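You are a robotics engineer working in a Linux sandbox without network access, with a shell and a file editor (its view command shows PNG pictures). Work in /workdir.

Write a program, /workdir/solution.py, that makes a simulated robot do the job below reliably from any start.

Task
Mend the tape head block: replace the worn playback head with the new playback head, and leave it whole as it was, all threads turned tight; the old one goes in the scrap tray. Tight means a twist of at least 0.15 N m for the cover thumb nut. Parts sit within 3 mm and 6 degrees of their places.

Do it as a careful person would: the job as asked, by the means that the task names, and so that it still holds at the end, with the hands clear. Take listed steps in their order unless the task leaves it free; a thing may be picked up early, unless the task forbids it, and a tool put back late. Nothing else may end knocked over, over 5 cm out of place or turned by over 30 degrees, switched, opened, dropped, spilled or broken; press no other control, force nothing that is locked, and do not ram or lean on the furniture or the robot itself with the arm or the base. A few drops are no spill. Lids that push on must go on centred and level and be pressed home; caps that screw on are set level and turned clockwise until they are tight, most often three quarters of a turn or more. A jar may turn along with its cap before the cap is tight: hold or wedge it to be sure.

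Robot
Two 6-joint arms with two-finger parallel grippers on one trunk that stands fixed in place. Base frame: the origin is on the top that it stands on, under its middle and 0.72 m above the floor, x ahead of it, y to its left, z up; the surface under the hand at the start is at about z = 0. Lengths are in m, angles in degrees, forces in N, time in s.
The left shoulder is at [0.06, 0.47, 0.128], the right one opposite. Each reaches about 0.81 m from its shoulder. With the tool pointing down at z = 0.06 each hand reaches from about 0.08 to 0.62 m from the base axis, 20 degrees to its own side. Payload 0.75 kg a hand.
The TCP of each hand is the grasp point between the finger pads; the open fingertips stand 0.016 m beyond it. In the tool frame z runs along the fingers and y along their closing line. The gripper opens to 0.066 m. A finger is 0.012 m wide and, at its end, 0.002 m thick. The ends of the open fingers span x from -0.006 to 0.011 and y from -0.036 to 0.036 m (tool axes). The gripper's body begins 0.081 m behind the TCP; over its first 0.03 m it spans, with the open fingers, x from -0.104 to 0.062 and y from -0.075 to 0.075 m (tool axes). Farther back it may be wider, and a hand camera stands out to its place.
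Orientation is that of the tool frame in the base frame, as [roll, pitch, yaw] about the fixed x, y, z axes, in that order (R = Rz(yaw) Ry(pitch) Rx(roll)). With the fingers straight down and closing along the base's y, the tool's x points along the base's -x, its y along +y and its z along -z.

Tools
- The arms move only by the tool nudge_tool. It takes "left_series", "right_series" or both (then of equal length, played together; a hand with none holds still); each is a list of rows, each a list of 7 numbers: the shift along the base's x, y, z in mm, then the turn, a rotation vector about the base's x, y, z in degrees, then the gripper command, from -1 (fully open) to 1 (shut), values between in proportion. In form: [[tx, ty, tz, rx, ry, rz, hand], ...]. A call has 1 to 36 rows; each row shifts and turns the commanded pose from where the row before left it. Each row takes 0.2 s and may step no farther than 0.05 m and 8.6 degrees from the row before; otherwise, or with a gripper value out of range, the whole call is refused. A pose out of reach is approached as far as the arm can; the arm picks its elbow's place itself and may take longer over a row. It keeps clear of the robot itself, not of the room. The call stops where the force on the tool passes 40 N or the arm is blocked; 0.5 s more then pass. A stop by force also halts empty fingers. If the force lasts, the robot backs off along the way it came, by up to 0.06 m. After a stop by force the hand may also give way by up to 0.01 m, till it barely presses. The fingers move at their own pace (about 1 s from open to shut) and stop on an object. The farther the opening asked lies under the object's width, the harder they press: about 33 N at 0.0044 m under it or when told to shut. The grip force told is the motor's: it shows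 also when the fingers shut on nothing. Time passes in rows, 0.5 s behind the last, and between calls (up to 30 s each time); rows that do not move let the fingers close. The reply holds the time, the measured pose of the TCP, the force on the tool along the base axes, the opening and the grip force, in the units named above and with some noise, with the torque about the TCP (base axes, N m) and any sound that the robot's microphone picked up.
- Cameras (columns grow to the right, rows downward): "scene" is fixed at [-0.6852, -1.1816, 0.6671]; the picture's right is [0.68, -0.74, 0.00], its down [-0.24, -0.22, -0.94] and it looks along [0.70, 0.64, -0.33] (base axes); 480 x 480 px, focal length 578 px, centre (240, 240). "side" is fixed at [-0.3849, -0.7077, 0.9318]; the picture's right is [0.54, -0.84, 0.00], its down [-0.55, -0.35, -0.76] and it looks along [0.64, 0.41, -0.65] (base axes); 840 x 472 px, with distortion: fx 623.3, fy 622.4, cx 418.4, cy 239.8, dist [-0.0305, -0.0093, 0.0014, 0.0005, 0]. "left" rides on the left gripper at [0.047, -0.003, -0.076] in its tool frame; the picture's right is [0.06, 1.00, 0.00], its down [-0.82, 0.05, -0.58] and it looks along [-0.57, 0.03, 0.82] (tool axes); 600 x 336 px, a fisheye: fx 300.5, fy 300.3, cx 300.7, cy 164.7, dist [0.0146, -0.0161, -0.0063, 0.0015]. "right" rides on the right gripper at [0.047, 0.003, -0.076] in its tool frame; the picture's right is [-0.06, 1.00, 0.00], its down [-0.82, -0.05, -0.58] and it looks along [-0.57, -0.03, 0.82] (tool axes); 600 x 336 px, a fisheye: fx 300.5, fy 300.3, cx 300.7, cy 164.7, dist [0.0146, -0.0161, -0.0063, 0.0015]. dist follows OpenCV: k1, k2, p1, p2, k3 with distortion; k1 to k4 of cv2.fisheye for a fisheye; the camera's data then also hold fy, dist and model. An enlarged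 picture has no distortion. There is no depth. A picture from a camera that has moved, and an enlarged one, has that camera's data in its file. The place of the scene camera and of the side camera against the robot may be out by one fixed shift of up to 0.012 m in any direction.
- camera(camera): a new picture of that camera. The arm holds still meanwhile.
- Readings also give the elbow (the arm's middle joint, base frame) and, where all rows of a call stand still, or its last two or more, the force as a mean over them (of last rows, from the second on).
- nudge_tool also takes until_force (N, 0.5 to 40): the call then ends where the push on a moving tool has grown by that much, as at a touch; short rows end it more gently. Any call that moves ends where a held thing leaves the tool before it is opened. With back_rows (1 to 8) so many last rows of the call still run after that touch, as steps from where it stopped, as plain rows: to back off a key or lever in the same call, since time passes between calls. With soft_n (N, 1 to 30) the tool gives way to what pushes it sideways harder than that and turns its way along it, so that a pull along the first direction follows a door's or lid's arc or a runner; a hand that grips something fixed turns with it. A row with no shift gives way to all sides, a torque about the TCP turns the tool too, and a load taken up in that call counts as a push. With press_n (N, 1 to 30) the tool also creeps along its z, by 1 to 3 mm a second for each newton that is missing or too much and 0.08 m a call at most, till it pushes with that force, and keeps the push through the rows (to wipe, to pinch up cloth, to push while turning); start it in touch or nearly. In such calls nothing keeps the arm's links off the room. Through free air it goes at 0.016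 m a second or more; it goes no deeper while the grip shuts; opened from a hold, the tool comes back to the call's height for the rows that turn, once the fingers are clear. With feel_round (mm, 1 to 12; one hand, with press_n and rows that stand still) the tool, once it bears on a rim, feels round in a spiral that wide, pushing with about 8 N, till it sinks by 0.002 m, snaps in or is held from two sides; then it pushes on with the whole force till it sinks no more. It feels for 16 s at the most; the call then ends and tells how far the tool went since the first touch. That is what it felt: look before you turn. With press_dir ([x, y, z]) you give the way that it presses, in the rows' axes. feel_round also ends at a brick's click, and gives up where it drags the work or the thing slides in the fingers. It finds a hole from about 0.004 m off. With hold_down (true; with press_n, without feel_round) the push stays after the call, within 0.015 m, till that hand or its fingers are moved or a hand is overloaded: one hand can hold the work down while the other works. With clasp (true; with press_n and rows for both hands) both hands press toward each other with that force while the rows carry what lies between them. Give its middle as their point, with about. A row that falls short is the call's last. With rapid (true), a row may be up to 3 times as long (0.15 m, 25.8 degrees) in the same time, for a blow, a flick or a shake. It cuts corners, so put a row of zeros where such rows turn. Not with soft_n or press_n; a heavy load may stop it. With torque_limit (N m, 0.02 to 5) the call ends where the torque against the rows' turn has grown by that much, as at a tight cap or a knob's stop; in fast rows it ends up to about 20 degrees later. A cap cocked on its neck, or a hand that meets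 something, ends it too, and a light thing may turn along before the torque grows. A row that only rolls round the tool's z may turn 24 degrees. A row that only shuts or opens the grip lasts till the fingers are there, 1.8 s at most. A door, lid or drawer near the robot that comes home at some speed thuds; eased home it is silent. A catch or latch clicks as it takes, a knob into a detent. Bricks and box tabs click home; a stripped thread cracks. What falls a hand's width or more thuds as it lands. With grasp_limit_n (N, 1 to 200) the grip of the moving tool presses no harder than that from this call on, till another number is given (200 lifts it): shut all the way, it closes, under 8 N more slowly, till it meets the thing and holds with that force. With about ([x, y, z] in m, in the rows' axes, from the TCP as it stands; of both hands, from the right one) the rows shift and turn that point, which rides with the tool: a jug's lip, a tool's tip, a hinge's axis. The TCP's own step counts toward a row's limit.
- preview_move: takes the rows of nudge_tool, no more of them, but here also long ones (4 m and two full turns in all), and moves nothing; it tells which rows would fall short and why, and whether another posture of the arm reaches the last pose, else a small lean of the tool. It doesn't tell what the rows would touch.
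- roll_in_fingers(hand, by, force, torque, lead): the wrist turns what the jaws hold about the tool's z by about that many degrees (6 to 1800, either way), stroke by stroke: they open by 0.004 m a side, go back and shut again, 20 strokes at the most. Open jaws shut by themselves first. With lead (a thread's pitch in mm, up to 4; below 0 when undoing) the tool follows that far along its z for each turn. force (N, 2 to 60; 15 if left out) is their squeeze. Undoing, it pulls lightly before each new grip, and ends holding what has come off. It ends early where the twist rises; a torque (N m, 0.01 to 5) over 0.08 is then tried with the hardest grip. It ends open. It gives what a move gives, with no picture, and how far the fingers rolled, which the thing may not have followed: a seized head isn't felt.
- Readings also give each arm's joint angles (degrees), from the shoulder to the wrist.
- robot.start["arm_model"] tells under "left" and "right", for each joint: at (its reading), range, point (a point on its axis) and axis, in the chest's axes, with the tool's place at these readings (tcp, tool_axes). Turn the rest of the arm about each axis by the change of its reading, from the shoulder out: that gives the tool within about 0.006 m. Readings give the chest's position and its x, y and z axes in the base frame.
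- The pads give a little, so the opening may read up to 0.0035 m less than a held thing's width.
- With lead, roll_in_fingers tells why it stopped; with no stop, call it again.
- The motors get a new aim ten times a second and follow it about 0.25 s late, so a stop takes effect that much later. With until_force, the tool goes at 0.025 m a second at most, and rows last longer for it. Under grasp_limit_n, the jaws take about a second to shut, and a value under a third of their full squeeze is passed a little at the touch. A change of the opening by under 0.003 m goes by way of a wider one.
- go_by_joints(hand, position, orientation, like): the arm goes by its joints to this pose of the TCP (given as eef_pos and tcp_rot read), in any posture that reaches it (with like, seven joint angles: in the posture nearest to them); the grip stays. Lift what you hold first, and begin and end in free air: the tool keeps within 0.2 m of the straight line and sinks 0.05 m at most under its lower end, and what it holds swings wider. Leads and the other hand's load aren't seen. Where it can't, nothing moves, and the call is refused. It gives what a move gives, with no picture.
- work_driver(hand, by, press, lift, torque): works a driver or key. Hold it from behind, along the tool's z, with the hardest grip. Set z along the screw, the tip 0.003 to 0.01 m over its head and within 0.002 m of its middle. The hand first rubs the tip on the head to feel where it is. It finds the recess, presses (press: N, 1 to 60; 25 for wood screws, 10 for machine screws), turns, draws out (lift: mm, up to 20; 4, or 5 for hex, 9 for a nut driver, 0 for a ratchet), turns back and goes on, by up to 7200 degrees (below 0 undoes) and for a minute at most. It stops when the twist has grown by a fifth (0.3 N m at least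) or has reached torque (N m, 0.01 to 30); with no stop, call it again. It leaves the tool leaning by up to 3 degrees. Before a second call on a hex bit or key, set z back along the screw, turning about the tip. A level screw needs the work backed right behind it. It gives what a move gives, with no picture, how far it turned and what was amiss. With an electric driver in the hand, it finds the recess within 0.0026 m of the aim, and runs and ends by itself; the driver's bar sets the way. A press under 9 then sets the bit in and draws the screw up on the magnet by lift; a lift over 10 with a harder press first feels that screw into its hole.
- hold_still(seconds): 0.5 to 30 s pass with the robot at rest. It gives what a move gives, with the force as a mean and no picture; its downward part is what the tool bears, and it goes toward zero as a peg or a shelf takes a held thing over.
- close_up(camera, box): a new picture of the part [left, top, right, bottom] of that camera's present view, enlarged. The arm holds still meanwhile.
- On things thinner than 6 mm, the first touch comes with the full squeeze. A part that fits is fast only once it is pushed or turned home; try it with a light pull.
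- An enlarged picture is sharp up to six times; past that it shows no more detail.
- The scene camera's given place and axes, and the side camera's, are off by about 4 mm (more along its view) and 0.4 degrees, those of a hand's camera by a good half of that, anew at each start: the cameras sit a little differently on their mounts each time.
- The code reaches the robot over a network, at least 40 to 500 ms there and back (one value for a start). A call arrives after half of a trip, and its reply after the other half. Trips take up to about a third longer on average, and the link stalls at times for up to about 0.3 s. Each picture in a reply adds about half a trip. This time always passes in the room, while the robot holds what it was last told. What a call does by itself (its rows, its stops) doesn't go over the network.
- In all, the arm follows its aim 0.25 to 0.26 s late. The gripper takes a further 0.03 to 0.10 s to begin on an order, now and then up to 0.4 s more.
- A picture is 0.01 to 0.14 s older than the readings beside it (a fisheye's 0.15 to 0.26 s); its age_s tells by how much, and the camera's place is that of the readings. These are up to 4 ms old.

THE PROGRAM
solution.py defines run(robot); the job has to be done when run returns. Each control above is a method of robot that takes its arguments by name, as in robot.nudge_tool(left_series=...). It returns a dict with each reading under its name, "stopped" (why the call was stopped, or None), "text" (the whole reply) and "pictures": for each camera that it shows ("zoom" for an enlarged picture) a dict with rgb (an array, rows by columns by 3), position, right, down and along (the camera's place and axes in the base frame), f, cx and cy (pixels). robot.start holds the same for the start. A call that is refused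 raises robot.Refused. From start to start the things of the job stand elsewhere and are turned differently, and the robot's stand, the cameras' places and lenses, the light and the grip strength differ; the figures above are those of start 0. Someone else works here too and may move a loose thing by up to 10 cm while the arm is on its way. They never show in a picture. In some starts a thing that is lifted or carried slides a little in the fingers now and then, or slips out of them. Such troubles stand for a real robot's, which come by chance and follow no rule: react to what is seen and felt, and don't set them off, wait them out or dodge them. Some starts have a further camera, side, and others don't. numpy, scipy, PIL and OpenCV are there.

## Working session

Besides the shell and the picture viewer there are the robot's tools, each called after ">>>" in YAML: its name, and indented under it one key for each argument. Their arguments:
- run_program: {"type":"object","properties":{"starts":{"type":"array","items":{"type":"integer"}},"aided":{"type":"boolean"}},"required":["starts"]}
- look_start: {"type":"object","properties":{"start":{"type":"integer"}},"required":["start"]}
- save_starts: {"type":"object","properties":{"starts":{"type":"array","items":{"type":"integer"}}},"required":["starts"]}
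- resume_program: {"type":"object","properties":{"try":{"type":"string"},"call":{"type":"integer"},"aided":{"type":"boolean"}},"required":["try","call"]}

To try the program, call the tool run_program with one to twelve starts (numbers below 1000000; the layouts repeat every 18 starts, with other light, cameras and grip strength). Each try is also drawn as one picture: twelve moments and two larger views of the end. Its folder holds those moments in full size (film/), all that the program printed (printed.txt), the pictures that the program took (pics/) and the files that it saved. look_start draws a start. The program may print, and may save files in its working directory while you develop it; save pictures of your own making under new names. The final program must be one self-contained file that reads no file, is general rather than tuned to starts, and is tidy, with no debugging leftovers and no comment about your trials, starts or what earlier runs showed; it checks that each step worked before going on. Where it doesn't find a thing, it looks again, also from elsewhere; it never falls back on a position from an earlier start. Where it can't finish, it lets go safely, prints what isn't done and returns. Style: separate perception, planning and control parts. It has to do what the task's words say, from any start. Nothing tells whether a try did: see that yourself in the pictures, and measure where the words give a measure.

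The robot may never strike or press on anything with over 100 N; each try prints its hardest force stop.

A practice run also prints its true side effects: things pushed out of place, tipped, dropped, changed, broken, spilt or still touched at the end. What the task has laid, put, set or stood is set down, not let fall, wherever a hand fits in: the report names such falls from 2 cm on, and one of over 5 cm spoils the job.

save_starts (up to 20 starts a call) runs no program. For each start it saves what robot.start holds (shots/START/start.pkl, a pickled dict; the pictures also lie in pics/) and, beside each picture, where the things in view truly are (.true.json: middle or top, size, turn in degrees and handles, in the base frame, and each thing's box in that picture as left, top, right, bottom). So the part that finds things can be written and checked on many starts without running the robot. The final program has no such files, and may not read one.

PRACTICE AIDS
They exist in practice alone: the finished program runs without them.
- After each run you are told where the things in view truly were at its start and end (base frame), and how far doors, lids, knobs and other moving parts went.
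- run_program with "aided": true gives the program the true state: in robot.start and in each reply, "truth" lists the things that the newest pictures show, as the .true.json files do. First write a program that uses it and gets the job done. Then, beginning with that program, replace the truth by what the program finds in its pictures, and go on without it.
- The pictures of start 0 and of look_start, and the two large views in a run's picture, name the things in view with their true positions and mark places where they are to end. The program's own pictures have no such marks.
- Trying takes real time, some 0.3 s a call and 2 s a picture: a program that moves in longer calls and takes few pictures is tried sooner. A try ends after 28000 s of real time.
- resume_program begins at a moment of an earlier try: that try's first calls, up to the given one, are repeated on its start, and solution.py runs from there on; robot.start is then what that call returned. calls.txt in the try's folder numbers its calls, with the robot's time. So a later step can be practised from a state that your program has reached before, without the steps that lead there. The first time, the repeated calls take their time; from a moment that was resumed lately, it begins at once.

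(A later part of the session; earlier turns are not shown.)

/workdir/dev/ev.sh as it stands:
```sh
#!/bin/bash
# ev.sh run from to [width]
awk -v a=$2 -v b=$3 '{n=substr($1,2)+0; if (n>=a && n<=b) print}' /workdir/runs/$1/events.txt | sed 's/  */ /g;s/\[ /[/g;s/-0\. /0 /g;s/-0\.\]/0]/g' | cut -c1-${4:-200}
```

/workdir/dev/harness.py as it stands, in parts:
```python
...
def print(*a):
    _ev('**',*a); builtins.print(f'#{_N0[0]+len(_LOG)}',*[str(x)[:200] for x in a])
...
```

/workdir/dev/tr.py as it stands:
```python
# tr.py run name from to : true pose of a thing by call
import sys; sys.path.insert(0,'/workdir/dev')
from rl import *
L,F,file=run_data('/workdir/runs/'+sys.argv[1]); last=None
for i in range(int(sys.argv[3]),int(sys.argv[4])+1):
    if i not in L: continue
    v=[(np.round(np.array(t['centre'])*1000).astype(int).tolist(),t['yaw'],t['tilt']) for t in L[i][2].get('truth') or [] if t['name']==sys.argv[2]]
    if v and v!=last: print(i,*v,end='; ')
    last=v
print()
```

>>> run_program:
  starts: [216,217,218,220,222,224,226,227,230,231]
  aided: true

```text
start 216: the program ran to its end; ended at 593 s after 226 calls; force stops 0; side effects: none; picture: runs/033_start216/film.png
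truly, at the start (base frame, m): head block plate middle [0.138, -0.105, 0.037], turned -97.0 degrees; tape guide middle [0.107, -0.021, 0.032], turned -97.0 degrees; tape guide middle [0.088, -0.18, 0.032], turned -97.0 degrees; hum shield middle [0.133, -0.153, 0.037], turned -97.0 degrees; head cover middle [0.138, -0.105, 0.067], turned -97.0 degrees; playback head middle [0.318, -0.068, 0.016], turned 35.0 degrees; cover thumb nut middle [0.149, -0.018, 0.069], turned -97.0 degrees; cover thumb nut middle [0.128, -0.192, 0.069], turned -97.0 degrees; scrap top [0.287, 0.104, 0.004], turned -101.0 degrees; tall diffuser block middle [0.416, 0.536, -0.123], turned -86.0 degrees; spare head board middle [0.243, -0.31, 0.009], turned -89.0 degrees; first block board middle [0.34, 0.46, -0.18], turned -90.0 degrees; scrap tray middle [0.287, 0.104, 0.011], turned -101.0 degrees; mixer strip board middle [0.615, 0.42, -0.18], turned -90.0 degrees
truly, at the end (base frame, m): head block plate middle [0.138, -0.105, 0.037], turned -97.0 degrees; tape guide middle [0.107, -0.021, 0.032], turned -97.0 degrees; tape guide middle [0.088, -0.18, 0.032], turned -97.0 degrees; hum shield middle [0.364, -0.339, 0.02], turned -91.0 degrees; head cover middle [0.419, -0.149, 0.009], turned -98.0 degrees; erase head middle [0.144, -0.057, 0.035], turned -97.0 degrees; record head middle [0.138, -0.105, 0.035], turned -97.0 degrees; playback head middle [0.324, -0.088, 0.011], turned 27.0 degrees; cover thumb nut middle [0.16, 0.204, 0.008], turned 26.0 degrees; cover thumb nut middle [0.261, -0.201, 0.01], turned -5.0 degrees; worn playback head middle [0.133, -0.153, 0.035], turned -97.0 degrees; scrap top [0.287, 0.104, 0.004], turned -101.0 degrees; spare head board middle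 [0.243, -0.31, 0.009], turned -89.0 degrees; head block leaflet middle [0.62, -0.521, 0.133], turned -89.0 degrees
#177 Could not take off the cover yet: TEST DROP cover row 6 of 10 at [ 396.2 -125.2   52. ] yaw-141 up1.00.
#200 Could not take off the cover yet: TEST DROP cover row 4 of 5 at [ 444.3 -153.2   34.8] yaw90 up1.00.
#225 The head block is mended.

start 217: the program ran to its end; ended at 2124 s after 841 calls; force stops 0; side effects: none; picture: runs/033_start217/film.png
truly, at the start (base frame, m): head block plate middle [0.346, 0.04, 0.037], turned 72.0 degrees; tape guide middle [0.36, -0.049, 0.032], turned 72.0 degrees; tape guide middle [0.41, 0.103, 0.032], turned 72.0 degrees; hum shield middle [0.361, 0.085, 0.037], turned 72.0 degrees; head cover middle [0.346, 0.04, 0.067], turned 72.0 degrees; erase head middle [0.331, -0.006, 0.035], turned 72.0 degrees; record head middle [0.346, 0.04, 0.035], turned 72.0 degrees; playback head middle [0.455, 0.161, 0.016], turned 143.0 degrees; cover thumb nut middle [0.318, -0.044, 0.069], turned 72.0 degrees; cover thumb nut middle [0.374, 0.123, 0.069], turned 72.0 degrees; scrap top [0.128, 0.177, 0.004], turned 31.0 degrees; spare head board middle [0.396, 0.325, 0.009], turned 36.0 degrees; scrap tray middle [0.128, 0.177, 0.011], turned 31.0 degrees
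truly, at the end (base frame, m): head block plate middle [0.346, 0.04, 0.037], turned 72.0 degrees; tape guide middle [0.36, -0.049, 0.032], turned 72.0 degrees; tape guide middle [0.41, 0.102, 0.032], turned 71.0 degrees; hum shield middle [0.361, 0.085, 0.037], turned 72.0 degrees; head cover middle [0.43, 0.162, 0.01], turned -69.0 degrees; erase head middle [0.331, -0.006, 0.035], turned 72.0 degrees; record head middle [0.346, 0.04, 0.035], turned 72.0 degrees; playback head middle [0.465, 0.186, 0.011], turned -137.0 degrees; cover thumb nut middle [0.341, -0.154, 0.008], turned 103.0 degrees; cover thumb nut middle [0.273, 0.206, 0.008], turned -146.0 degrees; scrap top [0.128, 0.177, 0.004], turned 31.0 degrees; spare head board middle [0.396, 0.325, 0.009], turned 36.0 degrees; scrap tray middle [0.128, 0.177, 0.011], turned 31.0 degrees
#142 Could not take off the second nut yet: TEST DROP second nut row 2 of 6 at [291.3 184.8  59.8] yaw63 up1.00.
#185 Could not take off the cover yet: TEST DROP cover row 3 of 12 at [453.7 141.2  69.4] yaw90 up1.00.
#208 Could not take off the cover yet: TEST DROP cover row 21 of 30 at [237.1 -34.  101.7] yaw-47 up-1.00.
#257 Could not take off the cover yet: TEST DROP cover row 10 of 28 at [418.7 246.7  88. ] yaw-69 up-0.35.
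#360 Could not take off the cover yet: no arm can take the cover to its place.
#464 Could not take off the cover yet: no arm can take the cover to its place.
#589 Could not take off the cover yet: no arm can take the cover to its place.
#717 Could not take off the cover yet: no arm can take the cover to its place.
#840 Could not take off the cover yet: no arm can take the cover to its place.
#840 Not done: take off the cover; take off the hum shield.

start 218: the program ran to its end; ended at 563 s after 208 calls; force stops 0; side effects: none; picture: runs/033_start218/film.png
truly, at the start (base frame, m): head block plate middle [0.186, -0.109, 0.037], turned -74.0 degrees; tape guide middle [0.124, -0.044, 0.032], turned -74.0 degrees; tape guide middle [0.169, -0.198, 0.032], turned -74.0 degrees; hum shield middle [0.199, -0.156, 0.037], turned -74.0 degrees; head cover middle [0.186, -0.109, 0.067], turned -74.0 degrees; erase head middle [0.172, -0.063, 0.035], turned -74.0 degrees; record head middle [0.186, -0.109, 0.035], turned -74.0 degrees; playback head middle [0.099, -0.257, 0.016], turned -84.0 degrees; cover thumb nut middle [0.161, -0.025, 0.069], turned -74.0 degrees; cover thumb nut middle [0.21, -0.194, 0.069], turned -74.0 degrees; worn playback head middle [0.199, -0.156, 0.035], turned -74.0 degrees; scrap top [0.204, 0.129, 0.004], turned -76.0 degrees; head block leaflet middle [0.455, -0.522, 0.133], turned -110.0 degrees; spare head board middle [0.197, -0.322, 0.009], turned -83.0 degrees; scrap tray middle [0.204, 0.129, 0.011], turned -76.0 degrees
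truly, at the end (base frame, m): head block plate middle [0.186, -0.109, 0.037], turned -74.0 degrees; tape guide middle [0.124, -0.044, 0.032], turned -74.0 degrees; tape guide middle [0.169, -0.198, 0.032], turned -74.0 degrees; hum shield middle [0.372, -0.076, 0.02], turned -120.0 degrees; head cover middle [0.445, -0.148, 0.009], turned -120.0 degrees; erase head middle [0.172, -0.063, 0.035], turned -74.0 degrees; record head middle [0.186, -0.109, 0.035], turned -74.0 degrees; playback head middle [0.099, -0.257, 0.016], turned -84.0 degrees; cover thumb nut middle [0.335, -0.15, 0.008], turned 17.0 degrees; cover thumb nut middle [0.301, -0.257, 0.008], turned 5.0 degrees; worn playback head middle [0.199, -0.156, 0.035], turned -74.0 degrees; scrap top [0.204, 0.129, 0.004], turned -76.0 degrees; head block leaflet middle [0.455, -0.522, 0.133], turned -110.0 degrees; spare head board middle [0.197, -0.322, 0.009], turned -83.0 degrees
#181 Could not take off the hum shield yet: TEST DROP hum shield row 4 of 8 at [333.8 -85.1  55.2] yaw-39 up1.00.
#207 The head block is mended.

start 220: the program ran to its end; ended at 661 s after 261 calls; force stops 0; side effects: none; picture: runs/033_start220/film.png
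truly, at the start (base frame, m): head block plate middle [0.248, -0.1, 0.037], turned -102.0 degrees; tape guide middle [0.224, -0.013, 0.032], turned -102.0 degrees; tape guide middle [0.191, -0.17, 0.032], turned -102.0 degrees; hum shield middle [0.238, -0.147, 0.037], turned -102.0 degrees; head cover middle [0.248, -0.1, 0.067], turned -102.0 degrees; erase head middle [0.258, -0.053, 0.035], turned -102.0 degrees; record head middle [0.248, -0.1, 0.035], turned -102.0 degrees; playback head middle [0.371, -0.088, 0.016], turned 86.0 degrees; cover thumb nut middle [0.266, -0.013, 0.069], turned -102.0 degrees; cover thumb nut middle [0.23, -0.186, 0.069], turned -102.0 degrees; worn playback head middle [0.238, -0.147, 0.035], turned -102.0 degrees; scrap top [0.266, 0.114, 0.004], turned -85.0 degrees; scrap tray middle [0.266, 0.114, 0.011], turned -85.0 degrees; spare head board middle [0.344, -0.298, 0.009], turned -85.0 degrees; head block leaflet middle [0.559, -0.466, 0.133], turned -104.0 degrees
truly, at the end (base frame, m): head block plate middle [0.248, -0.1, 0.037], turned -102.0 degrees; tape guide middle [0.223, -0.013, 0.032], turned -102.0 degrees; tape guide middle [0.191, -0.17, 0.032], turned -102.0 degrees; hum shield middle [0.235, -0.582, 0.02], turned -119.0 degrees; head cover middle [0.317, -0.438, 0.009], turned 142.0 degrees; erase head middle [0.257, -0.053, 0.035], turned -102.0 degrees; record head middle [0.248, -0.1, 0.035], turned -102.0 degrees; playback head middle [0.371, -0.088, 0.016], turned 86.0 degrees; cover thumb nut middle [0.158, -0.26, 0.008], turned -29.0 degrees; cover thumb nut middle [0.23, -0.294, 0.008], turned -41.0 degrees; worn playback head middle [0.238, -0.147, 0.035], turned -102.0 degrees; scrap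 top [0.266, 0.114, 0.004], turned -85.0 degrees; spare head board middle [0.345, -0.299, 0.009], turned -86.0 degrees; head block leaflet middle [0.559, -0.466, 0.133], turned -104.0 degrees
#178 Could not take off the cover yet: TEST DROP cover row 5 of 13 at [ 344.7 -299.2   71.6] yaw-126 up1.00.
#204 Could not take off the cover yet: TEST DROP cover row 8 of 13 at [ 323.1 -401.    39.4] yaw-10 up1.00.
#228 Could not take off the cover yet: TEST DROP cover row 7 of 14 at [ 301.  -465.6   45. ] yaw-56 up1.00.
#260 The head block is mended.

start 222: the program ran to its end; ended at 753 s after 285 calls; force stops 0; side effects: none; picture: runs/033_start222/film.png
truly, at the start (base frame, m): head block plate middle [0.169, -0.035, 0.037], turned -123.0 degrees; tape guide middle [0.178, 0.055, 0.032], turned -123.0 degrees; tape guide middle [0.091, -0.08, 0.032], turned -123.0 degrees; hum shield middle [0.143, -0.075, 0.037], turned -123.0 degrees; head cover middle [0.169, -0.035, 0.067], turned -123.0 degrees; erase head middle [0.195, 0.005, 0.035], turned -123.0 degrees; record head middle [0.169, -0.035, 0.035], turned -123.0 degrees; playback head middle [0.306, -0.018, 0.016], turned -18.0 degrees; cover thumb nut middle [0.217, 0.039, 0.069], turned -123.0 degrees; cover thumb nut middle [0.121, -0.109, 0.069], turned -123.0 degrees; worn playback head middle [0.143, -0.075, 0.035], turned -123.0 degrees; scrap top [0.215, 0.17, 0.004], turned -94.0 degrees; spare head board middle [0.275, -0.266, 0.009], turned -84.0 degrees; scrap tray middle [0.215, 0.17, 0.011], turned -94.0 degrees; head block leaflet middle [0.512, -0.402, 0.133], turned -105.0 degrees
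truly, at the end (base frame, m): head block plate middle [0.169, -0.035, 0.037], turned -123.0 degrees; tape guide middle [0.178, 0.055, 0.032], turned -123.0 degrees; tape guide middle [0.091, -0.08, 0.032], turned -123.0 degrees; hum shield middle [0.263, -0.15, 0.02], turned -59.0 degrees; head cover middle [0.441, 0.141, 0.009], turned 61.0 degrees; erase head middle [0.195, 0.005, 0.035], turned -123.0 degrees; record head middle [0.169, -0.035, 0.035], turned -123.0 degrees; playback head middle [0.306, -0.018, 0.016], turned -18.0 degrees; cover thumb nut middle [0.368, 0.247, 0.008], turned 38.0 degrees; cover thumb nut middle [0.12, -0.224, 0.008], turned -19.0 degrees; worn playback head middle [0.143, -0.075, 0.035], turned -123.0 degrees; scrap top [0.215, 0.17, 0.004], turned -94.0 degrees; head block leaflet middle [0.512, -0.402, 0.133], turned -105.0 degrees; spare head board middle [0.275, -0.266, 0.009], turned -84.0 degrees; scrap tray middle [0.215, 0.17, 0.011], turned -94.0 degrees
#89 Could not take off the first nut yet: TEST DROP first nut row 3 of 7 at [341.3 106.7  55. ] yaw-121 up1.00.
#192 Could not take off the cover yet: TEST DROP cover row 12 of 18 at [396.   82.8  49.6] yaw-27 up1.00.
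#212 Could not take off the cover yet: TEST DROP cover row 0 of 12 at [375.3  64.1  36. ] yaw130 up1.00.
#239 Could not take off the cover yet: TEST DROP cover row 1 of 5 at [424.1  74.5  33.9] yaw144 up1.00.
#284 The head block is mended.

start 224: the program ran to its end; ended at 638 s after 230 calls; force stops 0; side effects: none; picture: runs/033_start224/film.png
truly, at the start (base frame, m): head block plate middle [0.152, -0.078, 0.037], turned -89.0 degrees; tape guide middle [0.11, 0.001, 0.032], turned -89.0 degrees; tape guide middle [0.113, -0.159, 0.032], turned -89.0 degrees; hum shield middle [0.153, -0.126, 0.037], turned -89.0 degrees; head cover middle [0.152, -0.078, 0.067], turned -89.0 degrees; erase head middle [0.151, -0.03, 0.035], turned -89.0 degrees; record head middle [0.152, -0.078, 0.035], turned -89.0 degrees; playback head middle [0.277, -0.108, 0.016], turned -128.0 degrees; cover thumb nut middle [0.151, 0.01, 0.069], turned -89.0 degrees; cover thumb nut middle [0.154, -0.166, 0.069], turned -89.0 degrees; scrap top [0.207, 0.132, 0.004], turned -104.0 degrees; head block leaflet middle [0.485, -0.406, 0.133], turned -104.0 degrees; scrap tray middle [0.207, 0.132, 0.011], turned -104.0 degrees; spare head board middle [0.169, -0.298, 0.009], turned -118.0 degrees
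truly, at the end (base frame, m): head block plate middle [0.152, -0.079, 0.037], turned -89.0 degrees; tape guide middle [0.11, 0.001, 0.032], turned -89.0 degrees; tape guide middle [0.112, -0.159, 0.032], turned -89.0 degrees; hum shield middle [0.275, -0.244, 0.02], turned 161.0 degrees; head cover middle [0.23, -0.613, 0.009], turned 72.0 degrees; erase head middle [0.151, -0.031, 0.035], turned -89.0 degrees; record head middle [0.152, -0.079, 0.035], turned -89.0 degrees; playback head middle [0.277, -0.108, 0.016], turned -128.0 degrees; cover thumb nut middle [0.37, 0.14, 0.008], turned 76.0 degrees; cover thumb nut middle [0.302, -0.254, 0.008], turned 34.0 degrees; worn playback head middle [0.153, -0.127, 0.035], turned -89.0 degrees; scrap top [0.207, 0.132, 0.004], turned -104.0 degrees; head block leaflet middle [0.485, -0.406, 0.133], turned -104.0 degrees; spare head board middle [0.169, -0.298, 0.009], turned -118.0 degrees
#143 Could not take off the second nut yet: TEST DROP second nut row 0 of 7 at [ 207.7 -190.3   87.2] yaw-90 up1.00.
#185 Could not take off the cover yet: TEST DROP cover row 44 of 49 at [ 219.4 -617.    72.2] yaw70 up1.00.
#205 Could not take off the hum shield yet: TEST DROP hum shield row 4 of 12 at [ 237.7 -222.2   60.6] yaw-68 up1.00.
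#217 Could not take off the hum shield yet: no arm can take the hum shield to its place.
#219 Could not take off the hum shield yet: no arm can take the hum shield to its place.
#221 Could not take off the hum shield yet: no arm can take the hum shield to its place.
#223 Could not take off the hum shield yet: no arm can take the hum shield to its place.
#225 Could not take off the hum shield yet: no arm can take the hum shield to its place.
#227 Could not take off the hum shield yet: no arm can take the hum shield to its place.
#229 Could not take off the hum shield yet: no arm can take the hum shield to its place.
#229 Not done: take off the hum shield.

start 226: the program ran to its end; ended at 647 s after 252 calls; force stops 0; side effects: none; picture: runs/033_start226/film.png
truly, at the start (base frame, m): head block plate middle [0.132, 0.027, 0.037], turned -95.0 degrees; tape guide middle [0.098, 0.11, 0.032], turned -95.0 degrees; tape guide middle [0.085, -0.05, 0.032], turned -95.0 degrees; hum shield middle [0.128, -0.021, 0.037], turned -95.0 degrees; head cover middle [0.132, 0.027, 0.067], turned -95.0 degrees; erase head middle [0.136, 0.074, 0.035], turned -95.0 degrees; record head middle [0.132, 0.027, 0.035], turned -95.0 degrees; playback head middle [0.349, 0.122, 0.016], turned -166.0 degrees; cover thumb nut middle [0.14, 0.114, 0.069], turned -95.0 degrees; cover thumb nut middle [0.125, -0.061, 0.069], turned -95.0 degrees; worn playback head middle [0.128, -0.021, 0.035], turned -95.0 degrees; scrap top [0.275, 0.22, 0.004], turned -90.0 degrees; spare head board middle [0.315, -0.202, 0.009], turned -71.0 degrees; scrap tray middle [0.275, 0.22, 0.011], turned -90.0 degrees; head block leaflet middle [0.548, -0.417, 0.133],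 turned -78.0 degrees
truly, at the end (base frame, m): head block plate middle [0.132, 0.027, 0.037], turned -95.0 degrees; tape guide middle [0.098, 0.11, 0.032], turned -95.0 degrees; tape guide middle [0.085, -0.05, 0.032], turned -95.0 degrees; hum shield middle [0.195, -0.185, 0.02], turned 90.0 degrees; head cover middle [0.267, -0.354, 0.009], turned 155.0 degrees; erase head middle [0.136, 0.074, 0.035], turned -95.0 degrees; record head middle [0.132, 0.027, 0.035], turned -95.0 degrees; playback head middle [0.349, 0.122, 0.016], turned -166.0 degrees; cover thumb nut middle [0.127, 0.206, 0.008], turned -40.0 degrees; cover thumb nut middle [0.122, -0.221, 0.008], turned -33.0 degrees; worn playback head middle [0.128, -0.021, 0.035], turned -95.0 degrees; scrap top [0.275, 0.22, 0.004], turned -90.0 degrees; head block leaflet middle [0.548, -0.417, 0.133], turned -78.0 degrees; scrap tray middle [0.275, 0.22, 0.011], turned -90.0 degrees; spare head board middle [0.315, -0.202, 0.009], turned -71.0 degrees
#96 Could not take off the first nut yet: TEST DROP first nut row 5 of 6 at [120.3 207.7  35.3] yaw-120 up1.00.
#176 Could not take off the cover yet: TEST DROP cover row 18 of 19 at [ 263.9 -368.1   35.7] yaw150 up1.00.
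#195 Could not take off the hum shield yet: TEST DROP hum shield row 8 of 19 at [  71.9 -133.8   70. ] yaw-32 up1.00.
#251 The head block is mended.

start 227: the program ran to its end; ended at 767 s after 268 calls; force stops 0; side effects: none; picture: runs/033_start227/film.png
truly, at the start (base frame, m): head block plate middle [0.197, -0.034, 0.037], turned -99.0 degrees; tape guide middle [0.168, 0.051, 0.032], turned -99.0 degrees; tape guide middle [0.144, -0.107, 0.032], turned -99.0 degrees; hum shield middle [0.19, -0.082, 0.037], turned -99.0 degrees; head cover middle [0.197, -0.034, 0.067], turned -99.0 degrees; erase head middle [0.204, 0.013, 0.035], turned -99.0 degrees; record head middle [0.197, -0.034, 0.035], turned -99.0 degrees; playback head middle [0.09, -0.249, 0.011], turned -4.0 degrees; cover thumb nut middle [0.21, 0.053, 0.069], turned -99.0 degrees; cover thumb nut middle [0.184, -0.121, 0.069], turned -99.0 degrees; worn playback head middle [0.19, -0.082, 0.035], turned -99.0 degrees; scrap top [0.13, 0.179, 0.004], turned -73.0 degrees; head block leaflet middle [0.431, -0.36, 0.133], turned -85.0 degrees; spare head board middle [0.164, -0.234, 0.009], turned -60.0 degrees; scrap tray middle [0.13, 0.179, 0.011], turned -73.0 degrees
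truly, at the end (base frame, m): head block plate middle [0.197, -0.034, 0.037], turned -99.0 degrees; tape guide middle [0.168, 0.051, 0.032], turned -99.0 degrees; tape guide middle [0.145, -0.107, 0.032], turned -99.0 degrees; hum shield middle [0.19, -0.081, 0.037], turned -99.0 degrees; head cover middle [0.197, -0.034, 0.067], turned -99.0 degrees; erase head middle [0.204, 0.013, 0.035], turned -99.0 degrees; record head middle [0.197, -0.034, 0.035], turned -99.0 degrees; playback head middle [0.09, -0.249, 0.011], turned -4.0 degrees; cover thumb nut middle [0.299, 0.352, 0.008], turned -130.0 degrees; cover thumb nut middle [0.252, -0.501, 0.011], turned -47.0 degrees; worn playback head middle [0.19, -0.081, 0.035], turned -99.0 degrees; scrap top [0.13, 0.179, 0.004], turned -73.0 degrees; head block leaflet middle [0.431, -0.36, 0.133], turned -85.0 degrees; spare head board middle [0.164, -0.234, 0.009], turned -60.0 degrees; scrap tray middle [0.13, 0.179, 0.011], turned -73.0 degrees
#91 Could not take off the first nut yet: TEST DROP first nut row 5 of 6 at [266.2 172.5  32.4] yaw-90 up1.00.
#231 Could not take off the second nut yet: TEST DROP second nut row 20 of 35 at [ 245.7 -535.4  186.2] yaw166 up1.00.
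#243 Could not take off the second nut yet: a pose was out of reach.
#247 Could not take off the second nut yet: a pose was out of reach.
#251 Could not take off the second nut yet: a pose was out of reach.
#255 Could not take off the second nut yet: a pose was out of reach.
#259 Could not take off the second nut yet: a pose was out of reach.
#263 Could not take off the second nut yet: a pose was out of reach.
#267 Could not take off the second nut yet: a pose was out of reach.
#267 Not done: take off the second nut; take off the cover; take off the hum shield.

start 230: the program ran to its end; ended at 1102 s after 454 calls; force stops 0; side effects: none; picture: runs/033_start230/film.png
truly, at the start (base frame, m): head block plate middle [0.118, -0.163, 0.037], turned -86.0 degrees; tape guide middle [0.071, -0.087, 0.032], turned -86.0 degrees; tape guide middle [0.083, -0.246, 0.032], turned -86.0 degrees; hum shield middle [0.122, -0.211, 0.037], turned -86.0 degrees; head cover middle [0.118, -0.163, 0.067], turned -86.0 degrees; erase head middle [0.115, -0.116, 0.035], turned -86.0 degrees; record head middle [0.118, -0.163, 0.035], turned -86.0 degrees; playback head middle [0.311, -0.268, 0.016], turned 69.0 degrees; cover thumb nut middle [0.112, -0.076, 0.069], turned -86.0 degrees; cover thumb nut middle [0.125, -0.251, 0.069], turned -86.0 degrees; worn playback head middle [0.122, -0.211, 0.035], turned -86.0 degrees; scrap top [0.293, 0.001, 0.004], turned 97.0 degrees; head block leaflet middle [0.499, -0.578, 0.133], turned -88.0 degrees; spare head board middle [0.231, -0.36, 0.009], turned -112.0 degrees
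truly, at the end (base frame, m): head block plate middle [0.118, -0.163, 0.037], turned -86.0 degrees; tape guide middle [0.072, -0.087, 0.032], turned -84.0 degrees; tape guide middle [0.083, -0.246, 0.032], turned -86.0 degrees; hum shield middle [0.121, -0.211, 0.037], turned -86.0 degrees; head cover middle [0.032, -0.067, 0.01], turned 40.0 degrees; erase head middle [0.115, -0.116, 0.035], turned -86.0 degrees; record head middle [0.118, -0.164, 0.035], turned -86.0 degrees; playback head middle [0.311, -0.268, 0.016], turned 69.0 degrees; cover thumb nut middle [0.373, -0.117, 0.008], turned 94.0 degrees; cover thumb nut middle [0.265, -0.515, 0.008], turned -90.0 degrees; worn playback head middle [0.122, -0.211, 0.035], turned -86.0 degrees; scrap top [0.293, 0.001, 0.004], turned 97.0 degrees; spare head board middle [0.231, -0.36, 0.009], turned -112.0 degrees; head block leaflet middle [0.499, -0.578, 0.133], turned -88.0 degrees
truly, parts that move: brown carton left bottom flap turns from 90 (shut) to 0 (open) degrees: 0 at the start, 0 to 0 on the way, 0 at the end; brown carton front bottom flap turns from 90 (shut) to 0 (open) degrees: 0 at the start, 0 to 0 on the way, 0 at the end
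#93 Could not take off the first nut yet: TEST DROP first nut row 8 of 10 at [ 408.6 -115.3   35.4] yaw-60 up1.00.
#232 Could not take off the first nut yet: the first nut was not found.
#344 Could not take off the cover yet: TEST DROP cover row 1 of 14 at [ 171.5 -140.5   85.8] yaw-105 up1.00.
#372 Could not take off the cover yet: TEST DROP cover row 28 of 55 at [  12.2 -147.1  163.7] yaw102 up0.24.
#437 Could not take off the cover yet: TEST DROP cover row 12 of 36 at [ 64.6 -95.7 139.8] yaw68 up-0.21.
#445 Could not take off the cover yet: no arm can take the cover to its place.
#447 Could not take off the cover yet: no arm can take the cover to its place.
#449 Could not take off the cover yet: no arm can take the cover to its place.
#451 Could not take off the cover yet: no arm can take the cover to its place.
#453 Could not take off the cover yet: no arm can take the cover to its place.
#453 Not done: take off the cover; take off the hum shield.

start 231: the program ran to its end; ended at 1472 s after 554 calls; force stops 0; side effects: none; picture: runs/033_start231/film.png
truly, at the start (base frame, m): head block plate middle [0.193, -0.057, 0.037], turned -106.0 degrees; tape guide middle [0.176, 0.031, 0.032], turned -106.0 degrees; tape guide middle [0.131, -0.123, 0.032], turned -106.0 degrees; hum shield middle [0.18, -0.103, 0.037], turned -106.0 degrees; head cover middle [0.193, -0.057, 0.067], turned -106.0 degrees; erase head middle [0.206, -0.011, 0.035], turned -106.0 degrees; record head middle [0.193, -0.057, 0.035], turned -106.0 degrees; playback head middle [0.36, -0.146, 0.016], turned 159.0 degrees; cover thumb nut middle [0.218, 0.027, 0.069], turned -106.0 degrees; cover thumb nut middle [0.168, -0.142, 0.069], turned -106.0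 degrees; worn playback head middle [0.18, -0.103, 0.035], turned -106.0 degrees; scrap top [0.212, 0.181, 0.004], turned -92.0 degrees; spare head board middle [0.248, -0.261, 0.009], turned -116.0 degrees; head block leaflet middle [0.476, -0.407, 0.133], turned -81.0 degrees; scrap tray middle [0.212, 0.181, 0.011], turned -92.0 degrees
truly, at the end (base frame, m): head block plate middle [0.193, -0.057, 0.037], turned -106.0 degrees; tape guide middle [0.176, 0.031, 0.032], turned -106.0 degrees; tape guide middle [0.131, -0.123, 0.032], turned -106.0 degrees; hum shield middle [0.167, -0.139, 0.055], turned -78.0 degrees; head cover middle [0.266, -0.545, 0.009], turned 111.0 degrees; erase head middle [0.206, -0.011, 0.035], turned -106.0 degrees; record head middle [0.193, -0.057, 0.035], turned -106.0 degrees; playback head middle [0.36, -0.146, 0.016], turned 159.0 degrees; cover thumb nut middle [0.334, 0.103, 0.008], turned 37.0 degrees; cover thumb nut middle [0.12, -0.223, 0.008], turned 25.0 degrees; worn playback head middle [0.18, -0.103, 0.035], turned -106.0 degrees; scrap top [0.212, 0.181, 0.004], turned -92.0 degrees; head block leaflet middle [0.476, -0.407, 0.133], turned -81.0 degrees; spare head board middle [0.27, -0.266, 0.009], turned -118.0 degrees; scrap tray middle [0.212, 0.181, 0.011], turned -92.0 degrees
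#95 Could not take off the first nut yet: TEST DROP first nut row 5 of 7 at [368.9 135.1  36.2] yaw-90 up1.00.
#180 Could not take off the cover yet: TEST DROP cover row 13 of 41 at [ 230.6 -254.8  253.7] yaw-120 up1.00.
#204 Could not take off the cover yet: TEST DROP cover row 37 of 42 at [ 255.3 -548.5   45.9] yaw109 up1.00.
#228 Could not take off the hum shield yet: TEST DROP hum shield row 4 of 17 at [ 159.6 -163.3   87.6] yaw-72 up1.00.
#349 Could not take off the hum shield yet: the hum shield was not found.
#471 Could not take off the hum shield yet: the hum shield was not found.
#500 Could not take off the hum shield yet: the hum shield is not where it was.
#523 Could not take off the hum shield yet: the fingers closed to 0.0002 m instead of on the hum shield.
#537 Could not take off the hum shield yet: the fingers closed to 0.0001 m instead of on the hum shield.
#549 Could not take off the hum shield yet: the fingers closed to 0.0052 m instead of on the hum shield.
#553 Could not take off the hum shield yet: the hum shield is not where it was.
#553 Not done: take off the hum shield.
```

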